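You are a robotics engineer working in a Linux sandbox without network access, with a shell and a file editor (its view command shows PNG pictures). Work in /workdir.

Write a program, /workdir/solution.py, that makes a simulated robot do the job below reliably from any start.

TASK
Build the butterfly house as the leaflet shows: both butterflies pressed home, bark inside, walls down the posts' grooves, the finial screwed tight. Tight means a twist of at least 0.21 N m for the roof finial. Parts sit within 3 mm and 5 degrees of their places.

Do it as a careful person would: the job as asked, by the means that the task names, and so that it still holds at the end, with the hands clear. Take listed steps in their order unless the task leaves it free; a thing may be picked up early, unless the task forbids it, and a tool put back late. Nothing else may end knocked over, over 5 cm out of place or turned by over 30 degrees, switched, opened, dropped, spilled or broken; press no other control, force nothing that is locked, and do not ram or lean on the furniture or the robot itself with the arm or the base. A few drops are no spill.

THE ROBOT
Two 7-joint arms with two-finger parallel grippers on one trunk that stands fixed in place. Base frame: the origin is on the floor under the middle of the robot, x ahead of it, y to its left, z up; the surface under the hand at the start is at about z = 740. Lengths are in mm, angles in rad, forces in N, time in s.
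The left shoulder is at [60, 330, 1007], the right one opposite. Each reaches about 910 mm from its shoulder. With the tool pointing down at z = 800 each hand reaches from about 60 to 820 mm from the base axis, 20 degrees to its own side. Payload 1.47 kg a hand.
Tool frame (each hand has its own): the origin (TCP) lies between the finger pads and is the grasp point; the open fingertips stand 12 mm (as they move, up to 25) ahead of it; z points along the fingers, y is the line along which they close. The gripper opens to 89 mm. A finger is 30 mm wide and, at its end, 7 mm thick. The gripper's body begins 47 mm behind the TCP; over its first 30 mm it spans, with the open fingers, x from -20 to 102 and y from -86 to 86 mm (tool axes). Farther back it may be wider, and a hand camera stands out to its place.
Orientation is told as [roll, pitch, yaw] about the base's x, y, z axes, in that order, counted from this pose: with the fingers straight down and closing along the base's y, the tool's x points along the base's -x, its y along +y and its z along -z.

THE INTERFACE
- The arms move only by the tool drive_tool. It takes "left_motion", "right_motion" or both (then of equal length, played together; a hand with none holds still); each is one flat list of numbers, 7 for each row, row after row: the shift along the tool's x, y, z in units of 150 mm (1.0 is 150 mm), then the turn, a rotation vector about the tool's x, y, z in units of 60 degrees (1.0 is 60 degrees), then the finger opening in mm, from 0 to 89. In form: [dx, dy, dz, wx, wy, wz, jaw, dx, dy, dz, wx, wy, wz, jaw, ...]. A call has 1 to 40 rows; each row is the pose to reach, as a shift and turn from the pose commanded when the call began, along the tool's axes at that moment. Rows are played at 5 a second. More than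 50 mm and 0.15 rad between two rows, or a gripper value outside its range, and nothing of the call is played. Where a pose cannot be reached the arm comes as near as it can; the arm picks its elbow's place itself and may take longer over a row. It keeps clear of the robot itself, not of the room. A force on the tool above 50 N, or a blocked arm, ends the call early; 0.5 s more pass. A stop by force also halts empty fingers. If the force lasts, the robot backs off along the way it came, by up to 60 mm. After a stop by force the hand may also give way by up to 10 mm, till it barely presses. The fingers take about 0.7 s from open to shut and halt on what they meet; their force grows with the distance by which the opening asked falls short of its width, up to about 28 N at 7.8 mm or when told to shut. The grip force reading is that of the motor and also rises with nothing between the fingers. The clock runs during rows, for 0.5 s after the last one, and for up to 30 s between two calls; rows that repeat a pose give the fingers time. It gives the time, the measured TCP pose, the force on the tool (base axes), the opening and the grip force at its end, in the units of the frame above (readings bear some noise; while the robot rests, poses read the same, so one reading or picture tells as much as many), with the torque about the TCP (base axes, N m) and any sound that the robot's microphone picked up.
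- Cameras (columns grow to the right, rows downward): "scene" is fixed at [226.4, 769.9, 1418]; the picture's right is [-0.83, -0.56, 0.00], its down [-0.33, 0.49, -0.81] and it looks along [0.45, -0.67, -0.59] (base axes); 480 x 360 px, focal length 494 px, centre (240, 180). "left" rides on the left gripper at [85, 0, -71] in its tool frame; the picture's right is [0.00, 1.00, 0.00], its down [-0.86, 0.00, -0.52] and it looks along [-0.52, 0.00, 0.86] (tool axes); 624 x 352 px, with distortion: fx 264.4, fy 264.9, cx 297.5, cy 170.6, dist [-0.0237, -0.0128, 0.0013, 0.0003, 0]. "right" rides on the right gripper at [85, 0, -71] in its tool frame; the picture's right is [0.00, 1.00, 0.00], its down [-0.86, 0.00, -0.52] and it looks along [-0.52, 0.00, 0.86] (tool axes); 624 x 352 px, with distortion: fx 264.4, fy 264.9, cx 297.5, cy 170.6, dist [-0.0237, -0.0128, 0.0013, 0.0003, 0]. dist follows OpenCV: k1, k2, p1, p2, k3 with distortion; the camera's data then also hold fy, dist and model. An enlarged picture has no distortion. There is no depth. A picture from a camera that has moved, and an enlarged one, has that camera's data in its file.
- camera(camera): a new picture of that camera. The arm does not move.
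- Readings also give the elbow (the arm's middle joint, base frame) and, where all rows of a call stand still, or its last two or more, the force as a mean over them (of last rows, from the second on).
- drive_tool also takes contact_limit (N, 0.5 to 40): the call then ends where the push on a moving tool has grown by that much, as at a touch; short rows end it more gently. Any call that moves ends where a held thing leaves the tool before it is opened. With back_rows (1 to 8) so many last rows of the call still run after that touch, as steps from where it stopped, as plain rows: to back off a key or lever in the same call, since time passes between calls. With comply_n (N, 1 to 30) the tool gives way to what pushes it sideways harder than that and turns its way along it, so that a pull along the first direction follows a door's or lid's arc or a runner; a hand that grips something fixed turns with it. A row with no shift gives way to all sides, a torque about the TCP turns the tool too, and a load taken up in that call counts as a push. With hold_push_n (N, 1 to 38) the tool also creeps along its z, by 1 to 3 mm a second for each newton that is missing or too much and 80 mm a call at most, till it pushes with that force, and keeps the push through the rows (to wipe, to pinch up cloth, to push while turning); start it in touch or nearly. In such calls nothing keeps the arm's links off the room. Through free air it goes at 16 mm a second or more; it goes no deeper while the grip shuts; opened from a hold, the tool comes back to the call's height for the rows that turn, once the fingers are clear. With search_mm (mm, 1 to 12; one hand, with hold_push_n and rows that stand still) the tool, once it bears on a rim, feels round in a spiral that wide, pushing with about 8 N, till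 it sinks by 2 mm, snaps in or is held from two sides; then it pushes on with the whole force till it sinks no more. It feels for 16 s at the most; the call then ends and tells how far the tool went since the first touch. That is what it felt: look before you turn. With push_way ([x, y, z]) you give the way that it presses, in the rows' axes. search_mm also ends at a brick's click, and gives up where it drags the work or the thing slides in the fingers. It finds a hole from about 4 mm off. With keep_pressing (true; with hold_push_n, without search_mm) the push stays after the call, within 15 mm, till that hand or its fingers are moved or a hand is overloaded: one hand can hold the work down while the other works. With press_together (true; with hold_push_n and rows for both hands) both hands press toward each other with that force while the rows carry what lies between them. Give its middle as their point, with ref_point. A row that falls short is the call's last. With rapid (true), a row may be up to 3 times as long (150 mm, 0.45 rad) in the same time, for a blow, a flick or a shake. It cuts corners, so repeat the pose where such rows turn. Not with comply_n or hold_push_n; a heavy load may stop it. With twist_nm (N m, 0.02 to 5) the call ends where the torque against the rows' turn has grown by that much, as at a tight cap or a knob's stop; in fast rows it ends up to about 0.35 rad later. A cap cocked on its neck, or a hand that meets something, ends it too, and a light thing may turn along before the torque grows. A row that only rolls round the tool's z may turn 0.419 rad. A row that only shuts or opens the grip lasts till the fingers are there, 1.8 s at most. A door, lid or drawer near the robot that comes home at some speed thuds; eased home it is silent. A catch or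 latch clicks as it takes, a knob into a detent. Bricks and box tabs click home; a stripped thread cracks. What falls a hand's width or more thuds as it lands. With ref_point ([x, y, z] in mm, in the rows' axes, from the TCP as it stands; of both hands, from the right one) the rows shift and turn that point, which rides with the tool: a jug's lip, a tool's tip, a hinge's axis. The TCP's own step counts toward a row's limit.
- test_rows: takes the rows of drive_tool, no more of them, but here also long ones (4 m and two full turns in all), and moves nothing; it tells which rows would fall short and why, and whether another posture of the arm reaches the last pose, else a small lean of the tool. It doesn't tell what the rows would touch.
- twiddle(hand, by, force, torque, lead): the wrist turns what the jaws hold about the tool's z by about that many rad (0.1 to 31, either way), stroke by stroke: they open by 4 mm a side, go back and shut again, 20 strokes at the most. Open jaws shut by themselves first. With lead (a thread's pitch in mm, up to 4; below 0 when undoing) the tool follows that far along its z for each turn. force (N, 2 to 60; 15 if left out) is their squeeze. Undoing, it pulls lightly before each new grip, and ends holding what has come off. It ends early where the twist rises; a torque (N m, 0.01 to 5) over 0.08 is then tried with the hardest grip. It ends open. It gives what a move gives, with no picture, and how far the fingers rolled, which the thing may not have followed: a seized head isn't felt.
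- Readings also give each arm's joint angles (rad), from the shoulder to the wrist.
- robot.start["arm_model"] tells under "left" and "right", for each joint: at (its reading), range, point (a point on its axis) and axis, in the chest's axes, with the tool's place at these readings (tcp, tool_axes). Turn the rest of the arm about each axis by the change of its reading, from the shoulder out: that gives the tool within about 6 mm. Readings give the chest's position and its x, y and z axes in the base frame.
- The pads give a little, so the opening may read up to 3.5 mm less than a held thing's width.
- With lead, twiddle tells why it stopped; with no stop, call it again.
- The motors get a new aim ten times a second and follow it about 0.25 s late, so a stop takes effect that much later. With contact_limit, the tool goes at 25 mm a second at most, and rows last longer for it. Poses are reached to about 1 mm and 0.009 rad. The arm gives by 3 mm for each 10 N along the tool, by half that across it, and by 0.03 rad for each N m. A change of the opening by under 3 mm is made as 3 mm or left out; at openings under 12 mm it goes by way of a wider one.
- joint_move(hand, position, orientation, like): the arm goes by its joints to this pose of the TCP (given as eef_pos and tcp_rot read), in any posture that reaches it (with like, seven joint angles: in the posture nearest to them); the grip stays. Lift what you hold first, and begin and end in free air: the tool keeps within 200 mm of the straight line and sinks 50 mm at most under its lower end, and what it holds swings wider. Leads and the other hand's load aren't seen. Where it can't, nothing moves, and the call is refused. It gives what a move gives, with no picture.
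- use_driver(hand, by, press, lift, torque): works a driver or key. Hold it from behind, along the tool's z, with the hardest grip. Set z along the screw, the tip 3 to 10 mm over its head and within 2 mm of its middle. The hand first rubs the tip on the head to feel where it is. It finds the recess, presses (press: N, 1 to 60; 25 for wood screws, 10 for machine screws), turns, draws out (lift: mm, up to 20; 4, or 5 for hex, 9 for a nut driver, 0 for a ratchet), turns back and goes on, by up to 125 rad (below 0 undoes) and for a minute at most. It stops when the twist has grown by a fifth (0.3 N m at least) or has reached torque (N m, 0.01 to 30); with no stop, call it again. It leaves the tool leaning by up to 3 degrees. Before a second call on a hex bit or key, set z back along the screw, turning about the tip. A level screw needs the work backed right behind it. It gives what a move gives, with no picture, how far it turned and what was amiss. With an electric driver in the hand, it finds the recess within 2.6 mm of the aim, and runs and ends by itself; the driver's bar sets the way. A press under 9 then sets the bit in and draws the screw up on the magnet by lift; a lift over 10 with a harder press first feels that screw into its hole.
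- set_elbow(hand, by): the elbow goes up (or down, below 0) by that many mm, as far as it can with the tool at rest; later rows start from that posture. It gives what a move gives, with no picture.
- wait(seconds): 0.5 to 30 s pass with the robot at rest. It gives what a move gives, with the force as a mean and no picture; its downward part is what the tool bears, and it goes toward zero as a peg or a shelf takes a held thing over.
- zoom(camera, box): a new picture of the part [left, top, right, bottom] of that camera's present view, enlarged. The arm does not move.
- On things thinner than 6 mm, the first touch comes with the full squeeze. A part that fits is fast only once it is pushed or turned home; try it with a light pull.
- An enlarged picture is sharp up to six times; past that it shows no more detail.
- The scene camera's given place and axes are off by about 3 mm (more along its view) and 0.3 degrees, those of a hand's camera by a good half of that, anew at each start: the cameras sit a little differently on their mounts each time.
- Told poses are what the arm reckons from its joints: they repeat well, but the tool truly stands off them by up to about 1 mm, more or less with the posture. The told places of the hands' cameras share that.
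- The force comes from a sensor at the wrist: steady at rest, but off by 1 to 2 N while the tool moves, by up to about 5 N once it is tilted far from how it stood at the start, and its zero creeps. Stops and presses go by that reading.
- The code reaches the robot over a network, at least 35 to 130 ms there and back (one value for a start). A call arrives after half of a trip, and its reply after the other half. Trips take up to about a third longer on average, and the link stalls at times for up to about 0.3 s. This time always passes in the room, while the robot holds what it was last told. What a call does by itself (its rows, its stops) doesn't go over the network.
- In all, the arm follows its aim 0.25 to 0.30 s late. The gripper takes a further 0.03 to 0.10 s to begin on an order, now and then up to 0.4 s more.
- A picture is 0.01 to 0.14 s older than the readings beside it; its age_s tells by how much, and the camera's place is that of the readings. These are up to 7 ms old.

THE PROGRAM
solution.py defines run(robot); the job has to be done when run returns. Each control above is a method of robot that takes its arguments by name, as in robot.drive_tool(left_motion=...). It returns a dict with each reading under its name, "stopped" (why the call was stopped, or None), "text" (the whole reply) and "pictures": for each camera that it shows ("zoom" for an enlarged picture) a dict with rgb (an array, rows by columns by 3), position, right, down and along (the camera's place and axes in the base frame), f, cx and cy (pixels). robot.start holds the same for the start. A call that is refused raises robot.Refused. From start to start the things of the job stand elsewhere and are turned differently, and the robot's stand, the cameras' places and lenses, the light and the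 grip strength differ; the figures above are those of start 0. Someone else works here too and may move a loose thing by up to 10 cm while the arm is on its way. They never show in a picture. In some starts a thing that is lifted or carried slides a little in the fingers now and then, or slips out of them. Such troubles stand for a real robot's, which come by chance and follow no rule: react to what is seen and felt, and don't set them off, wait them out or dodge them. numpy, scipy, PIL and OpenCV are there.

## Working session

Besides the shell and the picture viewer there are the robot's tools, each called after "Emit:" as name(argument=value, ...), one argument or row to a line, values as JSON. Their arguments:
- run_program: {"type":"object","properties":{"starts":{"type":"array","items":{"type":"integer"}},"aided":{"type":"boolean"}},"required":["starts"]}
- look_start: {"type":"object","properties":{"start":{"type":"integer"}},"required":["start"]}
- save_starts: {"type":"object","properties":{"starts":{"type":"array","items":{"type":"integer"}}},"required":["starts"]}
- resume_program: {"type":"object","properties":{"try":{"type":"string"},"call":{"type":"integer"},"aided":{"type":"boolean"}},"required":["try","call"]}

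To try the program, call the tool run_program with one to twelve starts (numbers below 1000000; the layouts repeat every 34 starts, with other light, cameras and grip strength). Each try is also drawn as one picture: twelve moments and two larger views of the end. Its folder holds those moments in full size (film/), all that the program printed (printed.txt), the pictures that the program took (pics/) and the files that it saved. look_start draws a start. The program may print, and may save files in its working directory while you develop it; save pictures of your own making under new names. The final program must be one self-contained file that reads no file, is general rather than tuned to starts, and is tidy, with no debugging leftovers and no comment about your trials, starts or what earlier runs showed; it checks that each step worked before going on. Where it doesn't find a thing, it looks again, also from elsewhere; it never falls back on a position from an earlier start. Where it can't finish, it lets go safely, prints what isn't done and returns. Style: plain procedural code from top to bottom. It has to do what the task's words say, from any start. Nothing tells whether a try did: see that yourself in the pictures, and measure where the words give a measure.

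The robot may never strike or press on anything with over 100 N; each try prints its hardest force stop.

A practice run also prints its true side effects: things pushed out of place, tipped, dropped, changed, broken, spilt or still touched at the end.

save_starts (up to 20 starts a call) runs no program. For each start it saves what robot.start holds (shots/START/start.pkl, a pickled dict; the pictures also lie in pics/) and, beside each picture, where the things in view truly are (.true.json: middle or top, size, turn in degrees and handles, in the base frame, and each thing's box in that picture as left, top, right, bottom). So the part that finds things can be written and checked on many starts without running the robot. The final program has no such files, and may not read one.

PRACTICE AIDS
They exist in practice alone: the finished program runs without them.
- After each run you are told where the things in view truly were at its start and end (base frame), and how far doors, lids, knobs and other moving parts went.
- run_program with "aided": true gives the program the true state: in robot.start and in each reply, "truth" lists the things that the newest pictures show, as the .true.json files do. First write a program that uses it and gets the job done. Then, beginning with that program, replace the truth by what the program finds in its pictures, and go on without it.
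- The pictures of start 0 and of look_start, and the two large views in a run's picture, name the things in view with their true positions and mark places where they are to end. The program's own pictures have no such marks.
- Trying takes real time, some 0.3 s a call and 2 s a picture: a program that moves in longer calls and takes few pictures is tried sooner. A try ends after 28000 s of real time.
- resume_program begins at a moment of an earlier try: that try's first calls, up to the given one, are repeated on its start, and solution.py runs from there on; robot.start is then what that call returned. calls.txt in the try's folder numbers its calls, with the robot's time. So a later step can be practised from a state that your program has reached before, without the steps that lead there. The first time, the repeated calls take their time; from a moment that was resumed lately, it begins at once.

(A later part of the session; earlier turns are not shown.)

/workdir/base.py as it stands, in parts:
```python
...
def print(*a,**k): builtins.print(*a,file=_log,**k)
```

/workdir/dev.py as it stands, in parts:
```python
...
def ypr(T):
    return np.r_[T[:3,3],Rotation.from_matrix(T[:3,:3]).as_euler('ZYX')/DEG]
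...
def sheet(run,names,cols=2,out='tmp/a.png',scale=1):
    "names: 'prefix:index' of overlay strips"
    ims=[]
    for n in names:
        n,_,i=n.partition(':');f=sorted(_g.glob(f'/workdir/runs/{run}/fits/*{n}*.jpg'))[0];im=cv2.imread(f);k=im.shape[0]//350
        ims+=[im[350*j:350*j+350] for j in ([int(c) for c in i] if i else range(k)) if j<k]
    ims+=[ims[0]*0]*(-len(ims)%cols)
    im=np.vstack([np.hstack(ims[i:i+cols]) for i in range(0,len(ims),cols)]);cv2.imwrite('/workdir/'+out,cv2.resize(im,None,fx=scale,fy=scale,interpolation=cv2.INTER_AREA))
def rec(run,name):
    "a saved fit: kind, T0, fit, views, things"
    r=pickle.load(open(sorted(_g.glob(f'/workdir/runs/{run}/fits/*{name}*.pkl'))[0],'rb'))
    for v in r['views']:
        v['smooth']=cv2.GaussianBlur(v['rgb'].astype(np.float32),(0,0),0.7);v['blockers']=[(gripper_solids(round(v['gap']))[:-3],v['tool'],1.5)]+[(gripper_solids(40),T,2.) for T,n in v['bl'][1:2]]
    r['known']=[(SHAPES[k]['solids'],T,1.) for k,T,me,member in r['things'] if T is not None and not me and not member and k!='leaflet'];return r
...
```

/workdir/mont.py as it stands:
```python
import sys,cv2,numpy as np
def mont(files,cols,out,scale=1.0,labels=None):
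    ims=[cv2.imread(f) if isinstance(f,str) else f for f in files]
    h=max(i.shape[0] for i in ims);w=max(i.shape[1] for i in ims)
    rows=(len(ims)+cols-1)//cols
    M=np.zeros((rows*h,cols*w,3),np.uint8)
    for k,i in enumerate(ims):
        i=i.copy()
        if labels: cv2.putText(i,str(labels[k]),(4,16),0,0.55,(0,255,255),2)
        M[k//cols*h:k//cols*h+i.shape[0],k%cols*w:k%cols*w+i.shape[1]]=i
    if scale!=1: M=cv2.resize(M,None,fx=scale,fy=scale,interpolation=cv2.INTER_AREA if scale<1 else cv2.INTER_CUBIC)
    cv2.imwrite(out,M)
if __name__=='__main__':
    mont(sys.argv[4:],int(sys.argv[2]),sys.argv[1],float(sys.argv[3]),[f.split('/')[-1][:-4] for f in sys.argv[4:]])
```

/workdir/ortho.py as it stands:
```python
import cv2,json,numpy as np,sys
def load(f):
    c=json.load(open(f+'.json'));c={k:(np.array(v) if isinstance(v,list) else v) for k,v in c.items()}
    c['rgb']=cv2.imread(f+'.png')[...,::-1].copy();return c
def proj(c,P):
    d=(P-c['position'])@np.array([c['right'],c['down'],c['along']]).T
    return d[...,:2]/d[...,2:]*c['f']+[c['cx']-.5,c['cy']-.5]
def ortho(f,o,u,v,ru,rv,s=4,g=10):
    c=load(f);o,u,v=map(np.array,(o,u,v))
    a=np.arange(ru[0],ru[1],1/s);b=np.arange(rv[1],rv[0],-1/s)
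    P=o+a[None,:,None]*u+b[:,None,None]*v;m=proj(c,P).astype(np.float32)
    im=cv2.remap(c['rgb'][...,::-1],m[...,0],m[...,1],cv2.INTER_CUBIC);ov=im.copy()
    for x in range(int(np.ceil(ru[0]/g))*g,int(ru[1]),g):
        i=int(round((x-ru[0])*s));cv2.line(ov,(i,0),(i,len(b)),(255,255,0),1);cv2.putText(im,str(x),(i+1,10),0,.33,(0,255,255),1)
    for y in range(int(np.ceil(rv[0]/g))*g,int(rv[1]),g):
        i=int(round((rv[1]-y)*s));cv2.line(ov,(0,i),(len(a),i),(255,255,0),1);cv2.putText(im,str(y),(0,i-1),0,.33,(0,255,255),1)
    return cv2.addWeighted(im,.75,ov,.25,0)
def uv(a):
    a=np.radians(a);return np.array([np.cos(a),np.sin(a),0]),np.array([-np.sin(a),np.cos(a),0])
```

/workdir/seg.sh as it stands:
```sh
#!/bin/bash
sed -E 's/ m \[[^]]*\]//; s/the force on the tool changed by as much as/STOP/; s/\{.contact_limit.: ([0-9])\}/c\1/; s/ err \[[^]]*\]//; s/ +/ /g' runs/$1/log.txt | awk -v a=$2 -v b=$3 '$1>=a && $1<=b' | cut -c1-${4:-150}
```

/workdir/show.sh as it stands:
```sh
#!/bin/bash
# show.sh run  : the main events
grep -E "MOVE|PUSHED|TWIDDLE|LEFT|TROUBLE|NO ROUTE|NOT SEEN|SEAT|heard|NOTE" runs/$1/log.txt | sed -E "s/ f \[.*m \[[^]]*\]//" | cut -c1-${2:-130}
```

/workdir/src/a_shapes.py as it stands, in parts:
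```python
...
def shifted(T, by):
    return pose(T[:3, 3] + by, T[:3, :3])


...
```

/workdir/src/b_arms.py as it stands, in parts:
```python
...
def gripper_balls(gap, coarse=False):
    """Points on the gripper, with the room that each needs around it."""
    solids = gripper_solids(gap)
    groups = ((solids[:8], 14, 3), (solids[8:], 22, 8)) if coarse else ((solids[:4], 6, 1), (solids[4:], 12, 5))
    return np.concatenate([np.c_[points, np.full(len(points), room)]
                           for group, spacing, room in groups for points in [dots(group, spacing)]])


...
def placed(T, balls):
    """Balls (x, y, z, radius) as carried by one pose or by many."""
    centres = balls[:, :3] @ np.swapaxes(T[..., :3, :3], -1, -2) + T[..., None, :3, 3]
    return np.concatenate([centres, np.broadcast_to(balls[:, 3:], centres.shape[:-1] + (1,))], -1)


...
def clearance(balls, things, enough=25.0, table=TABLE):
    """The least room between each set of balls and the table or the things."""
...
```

```bash
cd /workdir; for s in 0 5; do ./show.sh 016_start$s 140 | head -32; echo; done
```

```text
   3.7 NOTE rehearse [540.  76. 115.] 0 []
   3.7 MOVE cup left 0 30 [ 440. -141.  740.  152.    0.    0.]
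  35.5 #19 joint  l at [ 453.7 -174.6  991.8] gap 0.0  the held thing left the tool; the commanded  {'heard': 'thud'}
  35.5 TROUBLE the arm stopped on its way: stopped (left hand): the held thing left the tool; the commanded pose is now the measured one
  35.5 NOTE lost cup
  36.9 #20 drive  l at [ 453.7 -174.5  991.7] gap 88.8  {'heard': 'thud, thud, thud, thud'}
  44.3 NOTE truth [{'name': 'copper nectar cup', 'centre': [225.0, -14.0, 60.0], 'size': [30.0, 30.0, 28.0], 'yaw': 82.0, 'tilt': 0}]
  45.5 NOTE found 0.05380243224654592 [225. -14.  46.  82.   1.  -1.]
  45.5 MOVE orange butterfly right 60 47.5 [ 652. -365.  745. -104.    0.   80.]
  79.0 LEFT True [0.1 0.1 0.5] bark rack drop 0
  82.4 SEAT [ 18.7   0.7   9.2 -45.9  -0.2   0.5]
  82.4 MOVE orange butterfly left 20 33.5 [ 510. -171.  749. -136.   -0.    0.]
 104.8 TROUBLE the arm stopped on its way: stopped (left hand): the force on the tool passed its limit at 155 N (the readings are from after
 118.0 LEFT True [ 0.9 -0.1  1.1] bark rack drop 0
 121.4 SEAT [  86.1    1.1   11.4 -179.6   -0.1   -0.4]
 121.4 MOVE orange butterfly left 20 33.5 [ 512. -241.  751.   90.   -0.   -0.]
 136.0 NOTE lost floor
 136.0 TROUBLE the floor is not where it was
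 147.2 NOTE truth [{'name': 'butterfly house floor', 'centre': [611.0, 90.0, 862.0], 'size': [144.0, 198.0, 244.0], 'yaw': 108.0, 'tilt': 0}
 148.3 NOTE found 0.9574078310276404 [579.  81. 737. 108.   0.   0.]
 169.4 LEFT True [ 0.2 -0.4  1. ] bark rack drop 0
 172.8 SEAT [ 85.    0.5  10.4 179.3  -0.5  -0.6]
 172.8 MOVE orange butterfly left 20 33.5 [ 511. -240.  750.   89.   -0.   -0.]
 197.0 LEFT True [ 0.6 -0.4  1.9] floor drop 0
 200.2 SEAT [ -53.1 -108.3   11.8    0.     0.4   -0. ]
 208.7 #177 drive {'hold_push_n': 19.0} l at [700.8  65.4 832.3] gap 0.0  {'heard': 'snap', 'stops so far': '1, the hardest at 155 N'}
 212.2 PUSHED 56.0994677029978 snap
 212.2 MOVE blue butterfly right 40 47.5 [ 523. -384.  745. -152.    0.   80.]
 251.1 LEFT True [0.7 0.2 0.5] bark rack drop 0
 254.7 SEAT [18.9  1.3  9.9  0.1 -0.2  0. ]
 254.7 MOVE blue butterfly left 0 33.5 [ 509. -173.  749.  -90.   -0.   -0.]
 302.6 LEFT True [-0.6  1.3  1.4] floor drop 0

   3.8 NOTE rehearse [685.  61. -90.] 2 []
   3.8 NOTE rehearse [550. 100. -90.] 0 ['floor']
   3.8 MOVE floor left 20 6 [685.  61. 740. -90.   0.   0.]
  53.3 LEFT True [-0.2 -0.1 -0.3] None drop 0
  56.8 SEAT [548.7 100.1 739.3 -89.9   0.   -0.1]
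  56.8 MOVE cup right 0 30 [ 643. -103.  740.   83.    0.    0.]
  94.5 LEFT True [0.2 0.1 0.7] floor drop 0
  98.0 SEAT [ -0.1 -97.6   8.1 150.2   0.    0. ]
  98.0 MOVE orange butterfly right 60 47.5 [ 701. -372.  745.  -84.    0.   80.]
 132.1 LEFT True [ 0.2 -0.2  0.8] bark rack drop 0
 136.0 SEAT [ 86.3   0.5   9.2 -90.6  -0.    0.7]
 136.0 MOVE orange butterfly right 0 33.5 [ 560. -240.  750.  179.    0.    1.]
 165.3 LEFT True [0.4 0.9 1.7] floor drop 0
 168.9 SEAT [ -53.5 -108.    12.1    0.     0.2   -0.1]
 178.2 #134 drive {'hold_push_n': 19.0} r at [442.  152.7 831.3] gap 0.0  {'heard': 'snap'}
 181.5 PUSHED 55.142178957212536 snap
 181.5 MOVE orange butterfly left 0 33.5 [440. 152. 752. -90.   0.  -0.]
 203.2 NOTE lost floor
 203.2 TROUBLE the floor is not where it was
 213.4 NOTE truth [{'name': 'butterfly house floor', 'centre': [332.0, 537.0, 1136.0], 'size': [144.0, 198.0, 244.0], 'yaw': 105.0, 'tilt': 
 214.7 NOTE found 0.0 [ 238.  512. 1055.  105.    0.   35.]
 222.2 NOTE lost bark rack
 222.2 TROUBLE the bark rack is not where it was
 222.2 TROUBLE a pose is out of reach
 222.2 TROUBLE a pose is out of reach
 222.2 TROUBLE a pose is out of reach
 222.2 TROUBLE a pose is out of reach
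 222.2 TROUBLE a pose is out of reach
 222.2 TROUBLE a pose is out of reach
 222.2 TROUBLE a pose is out of reach
 222.2 TROUBLE a pose is out of reach
 222.2 TROUBLE a pose is out of reach
```

```bash
cd /workdir; ./seg.sh 016_start0 3 37 170; echo; ./seg.sh 016_start0 82 108 170; echo;  ./seg.sh 016_start0 121 137 170
```

```text
 3.7 #5 wait {'seconds': 0.5} r at [ 427.2 -178.5 1052.7] gap 88.8 f [-0.1, 0.0, -0.1] 
 3.7 mount right [ 0.88 -0.2 2.21]
 3.7 NOTE rehearse [540. 76. 115.] 0 []
 3.7 MOVE cup left 0 30 [ 440. -141. 740. 152. 0. 0.]
 18.5 #7 joint r at [ 436.6 -292.3 1078.9] gap 88.8 f [0.0, -0.1, 0.4] 
 20.7 #8 joint r at [ 432.5 -388.5 1103. ] gap 88.8 f [0.2, -0.6, -0.3] 
 22.8 #9 joint r at [ 419.8 -490.1 1130.4] gap 88.8 f [-0.2, -1.1, -1.2] 
 24.0 #10 drive l at [ 466.7 261.3 1001.6] gap 44.6 f [0.1, -0.2, 0.1] 
 26.5 #11 joint l at [ 421.6 -129. 884.7] gap 44.6 f [0.1, 0.3, 0.2] 
 27.4 #12 joint l at [ 440. -141.9 840.8] gap 44.6 f [0.0, -0.4, -0.4] 
 28.5 #13 wait {'seconds': 0.5} l at [ 440. -141. 840.3] gap 44.6 f [0.0, -0.4, -0.2] 
 28.5 FIT refit cup m0.84 len1451 moved 1.7 mm 0.9 deg [ 441.3 -140.3 739.3 151.3 0.5 -0.3] vs truth [ 1.2 0.7 -0.7]
 29.6 #15 drive l at [ 440. -139.9 814.5] gap 44.6 f [0.0, -0.2, -0.2] 
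 31.5 #16 drive c5 l at [ 441.1 -139.7 779. ] gap 44.6 f [0.2, 0.0, 0.2] 
 32.5 #17 drive l at [ 440.8 -140.1 779.2] gap 30.0 f [0.2, 0.1, 0.2] 
 33.7 #18 drive l at [ 440.9 -140.2 814.7] gap 30.0 f [0.1, -0.1, -0.1] 
 33.7 took
 35.5 #19 joint l at [ 453.7 -174.6 991.8] gap 0.0 f [0.1, 0.1, 0.2] the held thing left the tool; the commanded {'heard': 'thud'}
 35.5 TROUBLE the arm stopped on its way: stopped (left hand): the held thing left the tool; the commanded pose is now the measured one
 35.5 NOTE lost cup
 36.9 #20 drive l at [ 453.7 -174.5 991.7] gap 88.8 f [0.1, 0.0, 0.3] {'heard': 'thud, thud, thud, thud'}

 82.4 #61 wait {'seconds': 0.5} r at [ 557.9 -222.7 840.2] gap 62.0 f [-0.4, -0.7, -0.5] 
 82.4 FIT refit orange butterfly m0.84 len1592 moved 1.0 mm 1.1 deg [ 510. -171.3 748.8 -135.9 -0.2 0.4] vs truth [0.3 2.5 0.3]
 82.4 SEAT [ 18.7 0.7 9.2 -45.9 -0.2 0.5]
 82.4 MOVE orange butterfly left 20 33.5 [ 510. -171. 749. -136. -0. 0.]
 85.0 #63 joint r at [ 419.5 -489.6 1129.4] gap 62.0 f [0.2, -0.8, -1.3] 
 86.2 #64 drive l at [ 330. 260.5 1119.6] gap 47.5 f [-0.2, -0.4, 0.4] 
 89.6 #65 joint l at [ 466.3 -158.4 980.9] gap 47.5 f [-0.1, 0.1, 0.1] 
 90.6 #66 joint l at [ 492.5 -188.1 869.9] gap 47.5 f [-0.3, -0.2, 0.1] 
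 91.7 #67 wait {'seconds': 0.5} l at [ 492.8 -187.7 869.7] gap 47.5 f [0.2, 0.0, 0.0] 
 91.7 FIT refit orange butterfly m0.82 len1594 moved 3.5 mm 1.1 deg [ 509.6 -174.3 750.5 -134.9 -0.5 0.1] vs truth [ 0.1 -0.5 2. ]
 92.8 #69 drive l at [ 499.3 -185.9 847. ] gap 47.5 f [-0.3, -0.4, 0.0] 
 94.7 #70 drive c5 l at [ 507.9 -177.1 814.8] gap 47.5 f [0.0, -0.2, 0.2] 
 96.5 #71 drive l at [ 507.7 -177.9 815.2] gap 33.7 f [0.1, 1.0, 0.6] 
 97.7 #72 drive l at [ 507.5 -178.3 849.9] gap 33.7 f [-0.1, -0.1, 0.2] 
 97.7 took
 99.0 #73 joint l at [ 467. -192.8 955.5] gap 33.7 f [-0.3, 0.1, 0.0] 
 101.3 #74 joint l at [582.3 -73. 972.3] gap 33.7 f [0.1, -0.3, 0.2] 
 103.6 #75 joint l at [ 663.9 86.3 1005.3] gap 33.7 f [-0.2, -0.6, 0.3] 
 104.8 #76 joint l at [675.5 82.6 937.8] gap 33.7 f [-0.3, 0.1, -0.8] the force on the tool passed its limit at 15 {'stops so far': '1, the hardest at 155 N'}
 104.8 TROUBLE the arm stopped on its way: stopped (left hand): the force on the tool passed its limit at 155 N (the readings are from after the stop); the commanded pose
 106.2 #77 joint l at [ 509.7 -232.4 843.8] gap 33.7 f [0.7, -0.1, -0.3] {'stops so far': '1, the hardest at 155 N'}
 107.2 #78 wait {'seconds': 0.5} l at [ 508.2 -233.7 844.5] gap 33.7 f [0.2, -0.6, 0.2] {'stops so far': '1, the hardest at 155 N'}
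 107.2 FIT refit bark rack m0.90 len764 moved 2.6 mm 0.1 deg [ 510.5 -154.9 739.2 -89.9 -0. -0.1] 

 121.4 #95 wait {'seconds': 0.5} l at [ 507.3 -215.6 869.3] gap 47.5 f [0.1, -0.5, 0.4] {'stops so far': '1, the hardest at 155 N'}
 121.4 FIT refit orange butterfly m0.84 len1624 moved 2.8 mm 0.6 deg [ 511.6 -241. 750.6 90.5 -0.1 -0.3] vs truth [ 1.5 -0.1 2.1]
 121.4 SEAT [ 86.1 1.1 11.4 -179.6 -0.1 -0.4]
 121.4 MOVE orange butterfly left 20 33.5 [ 512. -241. 751. 90. -0. -0.]
 122.9 #97 joint r at [ 420.1 -489.5 1130.3] gap 62.0 f [0.4, -0.7, -1.0] {'stops so far': '1, the hardest at 155 N'}
 123.7 #98 drive l at [ 507.3 -215.6 869.3] gap 47.5 f [0.1, -0.7, 0.6] {'stops so far': '1, the hardest at 155 N'}
 124.5 #99 joint l at [ 509.2 -217.2 871.5] gap 47.5 f [0.1, -0.8, 0.4] {'stops so far': '1, the hardest at 155 N'}
 125.6 #100 wait {'seconds': 0.5} l at [ 509.9 -216.6 871.3] gap 47.5 f [0.0, -0.4, 0.4] {'stops so far': '1, the hardest at 155 N'}
 125.6 FIT refit orange butterfly m0.83 len1638 moved 0.3 mm 0.2 deg [ 511.5 -240.8 750.8 90.5 -0.2 -0.1] vs truth [1.4 0. 2.3]
 127.3 #102 drive l at [ 510.1 -224.6 848.2] gap 47.5 f [0.1, -0.5, 0.3] {'stops so far': '1, the hardest at 155 N'}
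 129.4 #103 drive c5 l at [ 510.7 -236.8 816. ] gap 47.5 f [0.2, -0.5, 0.3] {'stops so far': '1, the hardest at 155 N'}
 130.4 #104 drive l at [ 510.6 -236.7 815.9] gap 33.7 f [0.1, -0.6, 0.5] {'stops so far': '1, the hardest at 155 N'}
 132.4 #105 drive l at [ 510.7 -237.1 849.7] gap 33.7 f [0.2, -0.4, 0.4] {'stops so far': '1, the hardest at 155 N'}
 132.4 took
 133.9 #106 joint l at [689.1 85.2 939.8] gap 33.7 f [0.2, -0.2, 0.4] {'stops so far': '1, the hardest at 155 N'}
 135.0 #107 joint l at [657.3 77.8 844.7] gap 33.7 f [0.9, -1.0, 0.9] {'stops so far': '1, the hardest at 155 N'}
 136.0 #108 wait {'seconds': 0.5} l at [657.5 78.2 845.2] gap 33.7 f [0.2, -0.4, 0.6] {'stops so far': '1, the hardest at 155 N'}
 136.0 FIT refit floor m0.10 len2970 moved 1.5 mm 0.1 deg [538.6 76.1 739.6 115. -0. -0. ] vs truth [-56.5 -5. -0.4]
 136.0 FIT refit floor m0.12 len2760 moved 7.0 mm 1.2 deg [538.9 82.9 740.2 113.8 -0. 0. ] vs truth [-55.8 1.3 0.2]
 136.0 NOTE lost floor
 136.0 TROUBLE the floor is not where it was
```

```bash
cd /workdir; ls runs/016_start0/ runs/016_start0/film; grep -E "FIT.*floor" runs/016_start0/log.txt | head -3 | cut -c1-150; grep -E "^ *(76|75) " runs/016_start0/calls.txt | cut -c1-600; head -3 runs/016_start0/calls.txt | cut -c1-300
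```

```text
runs/016_start0/:
calls.txt
film
film.png
fits
log.txt
pics
printed.txt
solution.py

runs/016_start0/film:
00_0s.png
01_36s.png
02_51s.png
03_74s.png
04_96s.png
05_116s.png
06_146s.png
07_165s.png
08_207s.png
09_258s.png
10_304s.png
11_357s.png
 136.0    FIT refit floor m0.10 len2970 moved 1.5 mm 0.1 deg [538.6  76.1 739.6 115.   -0.   -0. ] err [0.28 0.2  0.4 ] vs truth [-56.5  -5.   -0.4]
 136.0    FIT refit floor m0.12 len2760 moved 7.0 mm 1.2 deg [538.9  82.9 740.2 113.8  -0.    0. ] err [0.26 0.19 0.37] vs truth [-55.8   1.3   0.2]
 186.2    FIT refit floor m0.95 len3036 moved 3.0 mm 0.2 deg [580.8  80.4 739.6 108.4   0.1  -0. ] err [0.07 0.06 0.09] vs truth [ 1.   1.  -0.4]
75 103.6 s joint_move
76 104.8 s joint_move
1 0.8 s drive_tool
2 1.8 s wait
3 1.9 s zoom
```

View /workdir/runs/016_start0/film.png

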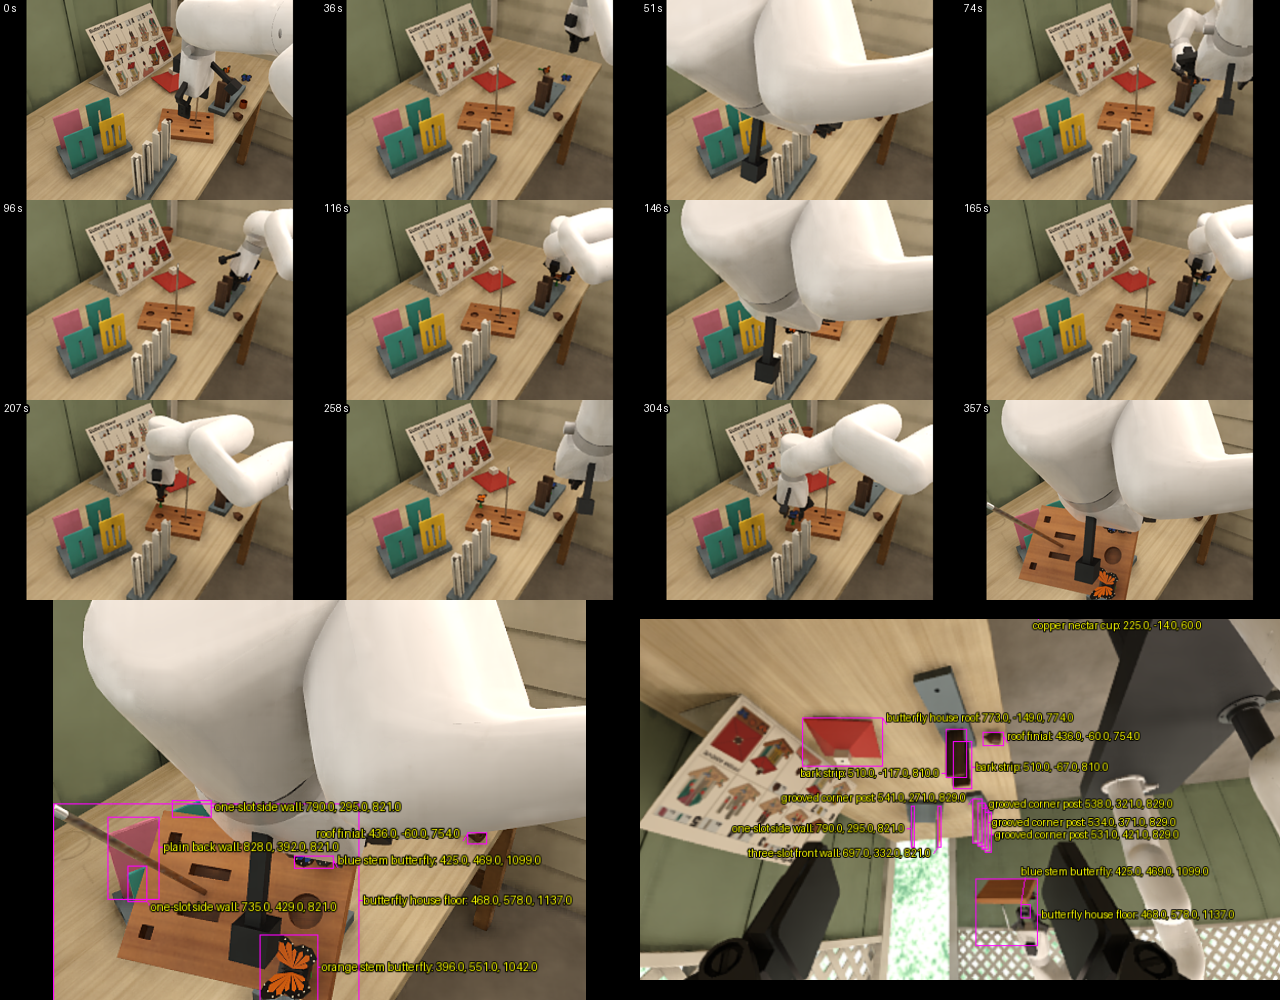

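```bash
cd /workdir; ./show.sh 016_start2 110 | sed -n '3,60p' | cut -c1-110
```

```text
   4.7 MOVE cup right 0 30 [ 462. -105.  740.  -57.    0.    0.]
  48.0 LEFT True [-0.2  0.5  0.6] None drop 0
  51.7 SEAT [ 590.7 -300.7  739.1   31.    -0.4   -0.5]
  51.7 MOVE floor right 20 6 [ 736. -139.  740.  177.    0.    0.]
  73.7 LEFT True [1.1 0.2 0.2] None drop 0
  77.2 SEAT [541.6 -79.8 740.   90.2  -0.   -0.1]
  77.2 MOVE cup right 0 30 [ 591. -301.  739.   31.   -0.   -1.]
 105.3 LEFT True [ 0.1 -0.   0.7] floor drop 0
 108.9 SEAT [ -1.1 -98.1   7.8 -90.1  -0.   -0.1]
 108.9 MOVE orange butterfly right 60 47.5 [ 647. -427.  745. -110.    0.   80.]
 147.9 LEFT True [-0.5 -0.1  0.5] bark rack drop 0
 151.4 SEAT [ 85.8  -0.6   9.3 -88.6   0.1  -0.1]
 151.4 MOVE orange butterfly right 0 33.5 [ 479. -449.  749. -176.    0.   -0.]
 200.1 LEFT True [-0.3 -0.9  1.2] floor drop 0
 203.9 SEAT [ -53.7 -107.7   12.     0.     0.1   -0.3]
 213.7 #167 drive {'hold_push_n': 19.0} r at [ 651.6 -133.2  832.1] gap 0.0  the force on the tool passed its 
 217.2 PUSHED 55.93425135096288 snap
 217.2 MOVE blue butterfly right 60 47.5 [ 608. -169.  745.  -16.    0.   80.]
 257.3 LEFT True [-0.4 -0.5  0.2] bark rack drop 0
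 262.2 SEAT [ 85.   -0.9   9.  -89.7  -0.    1. ]
 262.2 MOVE blue butterfly right 0 33.5 [ 479. -448.  748. -177.   -0.    1.]
 297.2 LEFT True [ 0.1 -0.2  1. ] floor drop 0
 301.6 SEAT [  51.1 -107.5   11.6   -0.1    0.3   -0.1]
 312.5 #241 drive {'hold_push_n': 19.0} r at [653.5 -28.3 831.6] gap 0.0  {'heard': 'snap', 'stops so far': '1
 316.2 PUSHED 55.618138080471 snap
 316.2 MOVE bark right 35 40 [ 474. -322.  747.    2.    0.   -0.]
 356.1 LEFT True [-0.1 -1.   1.5] floor drop 0
 359.7 SEAT [-20.1   0.2   9.5 -89.9  -0.1  -0.7]
 359.7 MOVE bark right 35 40 [ 471. -272.  747.    2.    0.   -0.]
 392.4 LEFT False [0.1 0.2 8. ] floor drop 0
 393.7 TROUBLE the bark would not go in
 420.8 LEFT True [ 0.  -0.5  2.5] bark rack drop 0
 424.4 SEAT [-39.2   0.3   9.5  89.9  -0.   -1.6]
 424.4 MOVE bark right 35 40 [ 473. -323.  748.    2.   -0.   -2.]
 447.9 TROUBLE the bark has to be brought to its place anew
 465.8 LEFT True [0.1 0.5 0.5] bark rack drop 0
 469.5 SEAT [-92.1   0.1   8.5 -90.   -0.   -0.5]
 469.5 MOVE bark right 35 40 [ 471. -272.  748. -177.   -0.   -0.]
 488.2 TROUBLE the bark has to be brought to its place anew
 516.9 LEFT True [0.4 0.6 1. ] bark rack drop 0
 520.3 SEAT [-90.4   0.2   9.   90.2   0.1   0.4]
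 520.3 MOVE bark right 35 40 [ 471. -273.  748.    3.    0.   -0.]
 546.2 TROUBLE the bark has to be brought to its place anew
 621.6 LEFT False [-0.3  3.  14.4] bark rack drop 0
 622.7 TROUBLE the bark would not go in
 685.2 LEFT False [-1.2  3.7 15. ] bark rack drop 0
 686.2 TROUBLE the bark would not go in
 710.4 LEFT True [-0.9 -1.   1.5] bark rack drop 0
 714.1 NOTE lost bark
 714.1 NOT SEEN
 714.1 TROUBLE no part can be brought to its seat
 723.9 NOTE truth [{'name': 'bark strip', 'centre': [470.0, -264.0, 810.0], 'size': [10.0, 40.0, 125.0], 'yaw'
 725.5 NOTE found 0.52514495170492 [ 464. -276.  748. -178.   -7.   11.]
 725.5 MOVE bark right 35 40 [ 464. -276.  748. -178.   -7.   11.]
 753.0 TROUBLE the bark has to be brought to its place anew
 781.6 LEFT True [0.7 0.2 1.4] bark rack drop 0
 785.2 SEAT [-89.6   0.2   8.7  90.1   0.1   1.2]
 785.2 MOVE bark right 35 40 [ 470. -274.  748.    3.   -0.    1.]
```

```bash
cd /workdir; ./seg.sh 016_start2 210 218 200 | sed "s/{'stops so far.*//"; echo; ./seg.sh 016_start2 372 394 150 | sed "s/{'stops so far.*//"; echo; ./seg.sh 016_start2 440 448 150 | sed "s/{'stops so far.*//"; ./seg.sh 016_start2 560 575 150 | sed "s/{'stops so far.*//"
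```

```text
 212.4 #166 drive c3 r at [ 649.6 -132.9 832.9] gap 0.0 f [0.1, 0.3, 0.8] STOP 
 213.7 #167 drive {'hold_push_n': 19.0} r at [ 651.6 -133.2 832.1] gap 0.0 f [-0.4, -0.4, 1.6] the force on the tool passed its limit at 50 {'heard': 'snap', 'stops so far': '1, the hardest at 50 N'}
 215.9 #168 drive {'hold_push_n': 4} r at [ 651.7 -133.2 832.2] gap 0.0 f [-1.2, -0.6, 3.7] 
 217.2 #169 drive r at [ 649.6 -133.6 888.5] gap 0.0 f [0.1, -0.1, 0.4] 
 217.2 PUSHED 55.93425135096288 snap
 217.2 MOVE blue butterfly right 60 47.5 [ 608. -169. 745. -16. 0. 80.]

 373.9 #292 joint r at [ 467.8 -80.9 1030.7] gap 40.0 f [0.2, -0.6, -0.1] 
 375.2 #293 joint r at [498.1 20.8 922.5] gap 40.0 f [0.5, -0.3, 0.0] 
 376.4 #294 joint r at [543.7 -53.3 899.1] gap 40.0 f [-0.2, -0.5, 0.4] 
 377.6 #295 wait {'seconds': 0.5} r at [543.7 -53.3 899.2] gap 40.0 f [-0.1, -0.4, 0.3] 
 377.6 FIT refit floor m0.71 len4648 moved 2.8 mm 0.5 deg [543.5 -80.4 740.1 90.1 0.3 -0. ] vs truth [1.4 0.3 0.1]
 377.6 FIT refit floor m0.71 len4648 moved 2.8 mm 0.5 deg [543.5 -80.4 740.1 90.1 0.3 -0. ] vs truth [1.4 0.3 0.1]
 377.6 FIT side_view floor m0.68 len2801 moved 1.6 mm 0.4 deg [542. -80.9 739.6 90.1 -0.1 0. ] vs truth [ 0.1 -0.9 -0.4]
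 377.6 FIT refit_held bark m0.85 len1524 moved 0.2 mm 0.9 deg [543.3 -59.9 778. 179.8 -1. -0.1] vs truth [1.4 0. 0.5]
 379.7 #300 drive r at [541.2 -53.7 891.1] gap 40.0 f [0.7, -0.3, 0.1] 
 380.8 #301 wait {'seconds': 0.5} r at [541.2 -53.7 890.7] gap 40.0 f [0.4, -0.2, 0.0] 
 380.8 FIT refit floor m0.73 len3764 moved 0.3 mm 0.1 deg [543.3 -80.5 739.9 90.2 0.4 -0.1] vs truth [ 1.2 0.4 -0.1]
 380.8 FIT refit floor m0.73 len3811 moved 0.3 mm 0.1 deg [543.3 -80.5 739.9 90.2 0.4 -0.1] vs truth [ 1.1 0.4 -0. ]
 380.8 FIT side_view floor m0.70 len2618 moved 1.6 mm 0.4 deg [542. -81.3 739.4 90.1 -0. 0. ] vs truth [ 0. -1.3 -0.6]
 380.8 FIT refit_held bark m0.81 len624 moved 1.1 mm 0.4 deg [ 542.2 -60.3 770.1 -179.6 -0.2 -0. ] vs truth [1.4 0.6 0.6]
 382.7 #306 drive r at [541.8 -53.3 883.8] gap 40.0 f [0.2, -0.4, 0.8] 
 383.9 #307 wait {'seconds': 0.5} r at [541.6 -53.5 883.4] gap 40.0 f [0.4, -0.3, 0.5] 
 386.3 #308 drive c3 r at [541.8 -53.3 876.4] gap 40.0 f [1.3, 1.5, 2.4] 
 387.5 #309 drive c4 r at [541.7 -53.4 876.4] gap 40.0 f [0.2, 0.0, 1.4] STOP 
 389.1 #310 drive {'hold_push_n': 8} r at [541.8 -53.4 876.4] gap 40.0 f [-2.3, -1.9, 8.0] 
 390.8 #311 drive {'hold_push_n': 8} r at [541.8 -53.4 876.4] gap 40.0 f [-1.6, -1.3, 6.4] 
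 392.4 #312 drive {'hold_push_n': 8} r at [541.8 -53.4 876.3] gap 40.0 f [-2.3, -1.7, 8.5] 
 392.4 LEFT False [0.1 0.2 8. ] floor drop 0
 393.7 #313 drive r at [541.6 -54.3 897.3] gap 40.0 f [0.3, 0.0, 0.2] 
 393.7 TROUBLE the bark would not go in

 440.5 #354 joint r at [ 436.9 -174.2 909.7] gap 40.0 f [-0.3, -0.5, 0.2] 
 443.1 #355 joint r at [438.4 -93.9 944.3] gap 40.0 f [0.3, -0.5, 0.0] 
 445.2 #356 joint r at [537.7 1.4 991.3] gap 40.0 f [-0.1, -0.1, 0.7] 
 446.7 #357 joint r at [543. -53.5 901.9] gap 40.0 f [0.0, -0.4, 0.3] 
 447.9 #358 wait {'seconds': 0.5} r at [543. -53.4 901.6] gap 40.0 f [-0.1, -0.3, 0.3] 
 447.9 FIT refit floor m0.69 len4145 moved 0.3 mm 0.1 deg [543.3 -80.7 740.1 90.2 0.3 -0.1] vs truth [1.1 0.1 0.1]
 447.9 FIT refit floor m0.73 len3912 moved 0.6 mm 0.5 deg [543.1 -80.8 740.3 90.4 -0.1 -0.1] vs truth [ 0.9 -0.7 0.4]
 447.9 FIT side_view floor m0.68 len2862 moved 1.4 mm 0.2 deg [541.9 -81.3 739.8 90.2 -0. -0.1] vs truth [-0.3 -1.2 -0.1]
 447.9 FIT refit_held bark m0.49 len4060 moved 1.7 mm 1.3 deg [ 545.2 -60.7 780.3 -179.5 0.6 1.6] vs truth [ 0.5 -0.9 0.8]
 447.9 FIT refit_held bark m0.73 len3466 moved 7.0 mm 5.2 deg [ 546.4 -67.3 782.4 -179.6 1. 5.5] vs truth [ 1.2 -3.3 2.6]
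 447.9 TROUBLE the bark has to be brought to its place anew
 560.7 #461 wait {'seconds': 0.5} r at [ 474.9 -328.7 900.3] gap 40.0 f [0.4, -0.2, 0.1] 
 560.7 FIT refit bark rack m0.91 len1892 moved 1.1 mm 0.0 deg [ 474.1 -363. 738.7 -87.5 -0.5 0.1] 
 560.7 FIT side_view bark rack m0.91 len1074 moved 3.2 mm 0.3 deg [ 473.7 -366.1 739.2 -87.6 -0.2 0.1] 
 560.7 FIT refit_held bark m0.74 len4382 moved 3.2 mm 0.8 deg [ 474.3 -320.1 779.7 2.4 0.1 0.4] vs truth [-0.6 3.5 1.2]
 560.7 FIT refit_held bark m0.71 len4417 moved 3.3 mm 0.8 deg [ 474.4 -320.1 779.6 2.4 -0.1 0.4] vs truth [-0.7 3.5 1.1]
 562.7 #466 drive r at [ 472.6 -329.4 889.5] gap 40.0 f [0.0, -0.3, 0.8] 
 563.9 #467 wait {'seconds': 0.5} r at [ 472.4 -329.3 889.5] gap 40.0 f [0.0, -0.4, 0.7] 
 563.9 FIT refit bark rack m0.92 len1367 moved 0.2 mm 0.0 deg [ 474.2 -362.8 738.8 -87.5 -0.5 0.1] 
 563.9 FIT side_view bark rack m0.92 len1068 moved 4.0 mm 0.3 deg [ 473.4 -366.6 739.2 -87.6 -0.2 0.1] 
 563.9 FIT refit_held bark m0.73 len4407 moved 2.1 mm 1.0 deg [ 472.5 -320.7 768.9 2.5 -0.3 0.4] vs truth [-0.7 4.8 1.4]
 563.9 FIT refit_held bark m0.73 len4407 moved 2.1 mm 1.0 deg [ 472.5 -320.7 768.9 2.5 -0.3 0.4] vs truth [-0.7 4.8 1.4]
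 565.9 #472 drive r at [ 472.5 -329.7 882.2] gap 40.0 f [-0.3, -0.4, 0.5] 
 567.0 #473 wait {'seconds': 0.5} r at [ 472.5 -329.9 882.4] gap 40.0 f [-0.3, -0.2, 0.2] 
 568.3 #474 drive c3 r at [ 472.6 -330. 881.7] gap 40.0 f [0.1, -0.3, 0.8] STOP 
 569.9 #475 drive {'hold_push_n': 6} r at [ 472.7 -329.7 881.7] gap 40.0 f [-0.7, 1.0, 5.1] 
 570.8 #476 drive r at [ 472.7 -329.9 881.7] gap 40.0 f [-0.7, 1.6, 4.9] 
 571.9 #477 wait {'seconds': 0.5} r at [ 472.8 -330. 881.7] gap 40.0 f [-0.6, 1.4, 5.1] 
 572.9 #478 drive r at [ 472. -331. 882.] gap 40.0 f [-0.3, 1.7, 3.7] 
 574.0 #479 wait {'seconds': 0.5} r at [ 472.1 -331.1 882. ] gap 40.0 f [-0.1, 1.5, 3.6] 
 574.9 #480 drive r at [ 472.2 -331. 882. ] gap 40.0 f [-0.2, 1.0, 3.5] 
```

```bash
cd /workdir; ls runs/016_start2/fits | grep -E "^0(35|36|46|47).*jpg"; python3 -c "
from dev import *
r=rec('016_start2','0305_refit_held');U=r['views'][0]['tool'];print(ypr(U),U[:3,0].round(2),U[:3,2].round(2))
fl=[T for k,T,a,b in r['things'] if k=='floor'][0]
U=shifted(U,np.array([541.8,-53.4,876.4])-U[:3,3]);print(at(inv(U),at(fl,(0,0,244))), at(inv(U@CAMERA),at(fl,(0,0,244))))
for k,T,a,b in r['things']:
    if T is not None and not a: 
        c=clearance(placed(U,gripper_balls(40)),[dict(kind=k,pose=T)],40.,-1e9)
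        if c<40: print(k,c)
sheet('016_start2',['0362_refit_held:012','0471_refit_held:012'],cols=2)"
```

```text
0361_refit_floor.jpg
0362_refit_held_bark.jpg
0362_side_view_floor.jpg
0369_refit_barkrack.jpg
0464_refit_barkrack.jpg
0465_refit_held_bark.jpg
0465_side_view_barkrack.jpg
0470_refit_barkrack.jpg
0471_refit_held_bark.jpg
0471_side_view_barkrack.jpg
[ 541.2   -53.7   890.7   -89.87  -35.24 -179.2 ] [ 0.   -0.82  0.58] [ 0.02 -0.58 -0.82]
[ 82.87  -2.16 -73.05] [-2.16  3.15 -1.07]
floor -0.7119092024997382
bark 13.377644201809472
```

View /workdir/tmp/a.png

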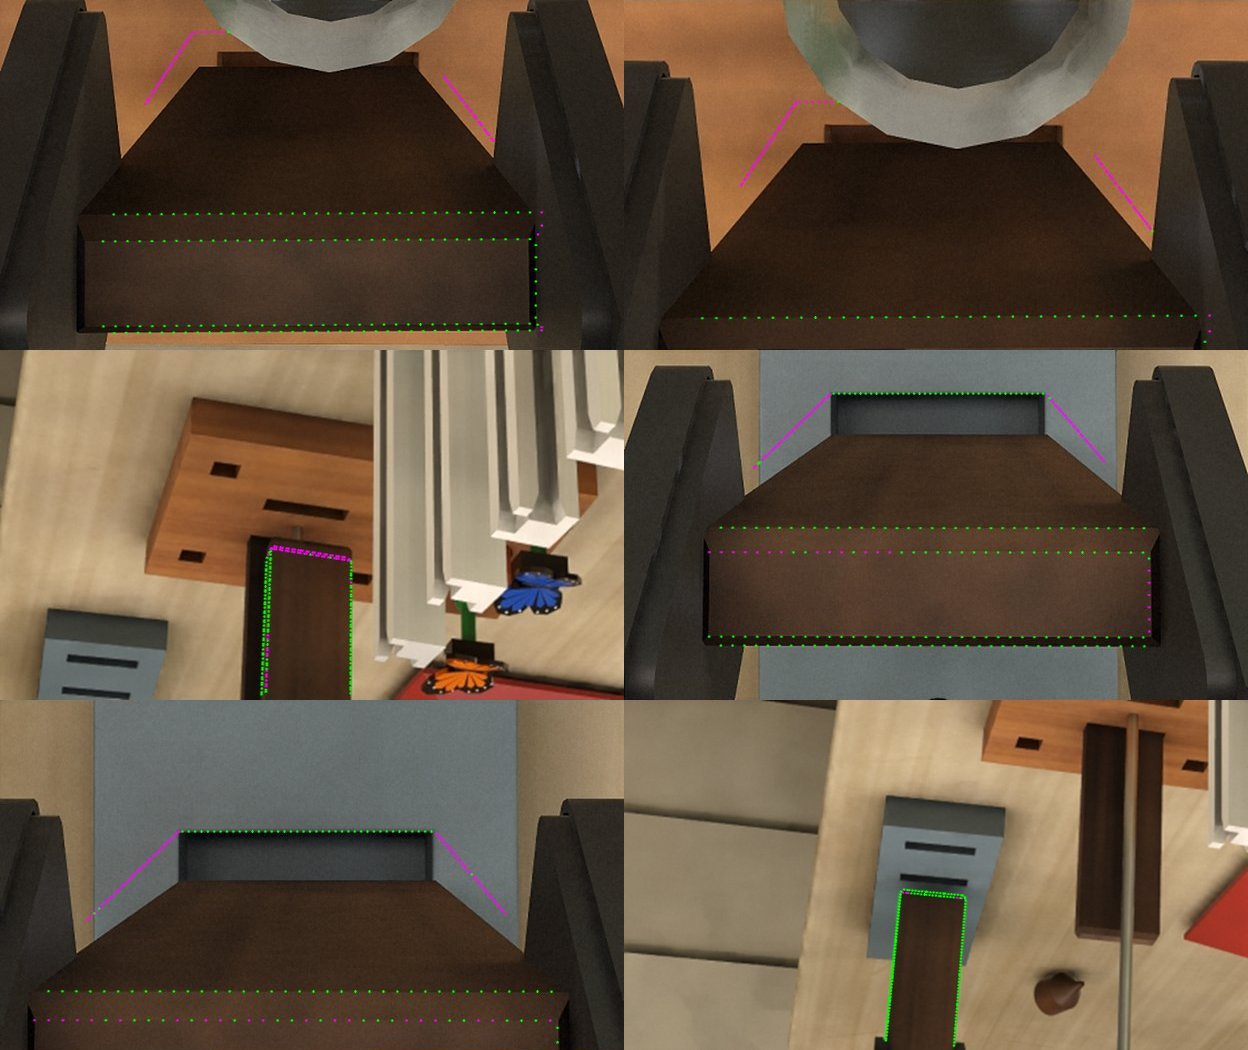

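```bash
cd /workdir; ./show.sh 016_start4 130 | grep -v "no part" | awk '$1>300' | cut -c1-130; ./show.sh 016_start4 130 | grep -E "PUSHED|TROUBLE there|snap" 
```

```text
 328.3 LEFT True [ 0.1 -0.9  1.3] floor drop 0
 331.7 SEAT [-20.2  -1.    9.7 -89.9  -0.4  -3.2]
 331.7 MOVE bark left 35 40 [ 476. -164.  748.   -1.   -0.    0.]
 346.0 TROUBLE there is no free way
 366.4 LEFT True [ 0.8 -0.   0.8] bark rack drop 0
 369.7 SEAT [-40.4   0.8   8.6 -89.6  -0.1  -0.7]
 369.7 MOVE bark left 35 40 [ 474. -217.  748.  179.   -0.   -1.]
 403.2 LEFT True [-0.   0.1  0.5] floor drop 0
 407.5 SEAT [18.4 -0.2  7.9 90.1 -0.1  1.4]
 407.5 MOVE post left 0 20 [457. 212. 748. 154.   0.   0.]
 436.8 LEFT True [ 0.2 -0.4  1.2] floor drop 0
 440.5 SEAT [-45.3 -45.4  10.7   0.5   0.2  -0.2]
 440.5 MOVE post left 0 20 [479. 257. 748. 154.   0.   0.]
 470.3 LEFT False [ 1.4 -1.9  5.9] floor drop 0
 471.5 TROUBLE the post would not go in
 490.6 LEFT True [-0.8  0.7 -0. ] post rack drop 0
 494.1 SEAT [-24.9   0.9  10.    0.5  -0.1   0.3]
 494.1 MOVE post left 0 20 [522. 348. 748.  64.   0.  -0.]
 529.1 LEFT True [0.9 0.1 2. ] floor drop 0
 532.5 SEAT [ 44.8 -46.2  11.9  90.3   0.3  -0. ]
 532.5 MOVE post left 0 20 [ 576.   70.  749. -179.   -0.    0.]
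 563.0 LEFT False [ 0.9 -0.5  4. ] floor drop 0
 564.3 TROUBLE the post would not go in
 566.9 #491 joint  l at [ 560.3  210.  1010.3] gap 0.0  the held thing left the tool; the commanded  {'heard': 'thud, thud'}
 566.9 TROUBLE the arm stopped on its way: stopped (left hand): the held thing left the tool; the commanded pose is now the measur
 566.9 NOTE lost post
 576.2 NOTE truth [{'name': 'grooved corner post', 'centre': [583.0, 280.0, 750.0], 'size': [20.0, 20.0, 161.0], 'yaw': 169.0, 'ti
 577.5 NOTE found 0.9433119133674562 [565. 201. 749. -11. -86. -91.]
 577.5 MOVE post left 0 20 [478. 258. 749.  64.   0.   0.]
 601.3 TROUBLE the arm stopped on its way: stopped (left hand): the held thing left the tool; the commanded pose is now the measur
 601.3 NOTE lost post
 611.5 NOTE truth [{'name': 'grooved corner post', 'centre': [469.0, 160.0, 750.0], 'size': [20.0, 20.0, 161.0], 'yaw': -108.0, 't
 612.8 NOTE found 0.9438182931132948 [543. 132. 743.  67. -78. -85.]
 612.8 MOVE post left 0 20 [500. 303. 748.  64.   0.  -0.]
 650.1 LEFT True [ 0.7 -0.3  2.2] floor drop 0
 653.5 SEAT [ 44.7 -45.8  11.4  90.2   0.2  -0.1]
 653.5 NOTE left open ['post', 'post', 'side wall', 'side wall', 'back wall', 'front wall', 'roof', 'finial']
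 184.8 #133 drive {'hold_push_n': 19.0} r at [641.6 -24.4 831.7] gap 0.0  {'heard': 'snap'}
 188.2 PUSHED 55.2844789123335 snap
 279.3 #207 drive {'hold_push_n': 19.0} l at [641.6  77.5 831. ] gap 0.0  {'heard': 'snap'}
 282.7 PUSHED 55.40916719232041 snap
 346.0 TROUBLE there is no free way
```

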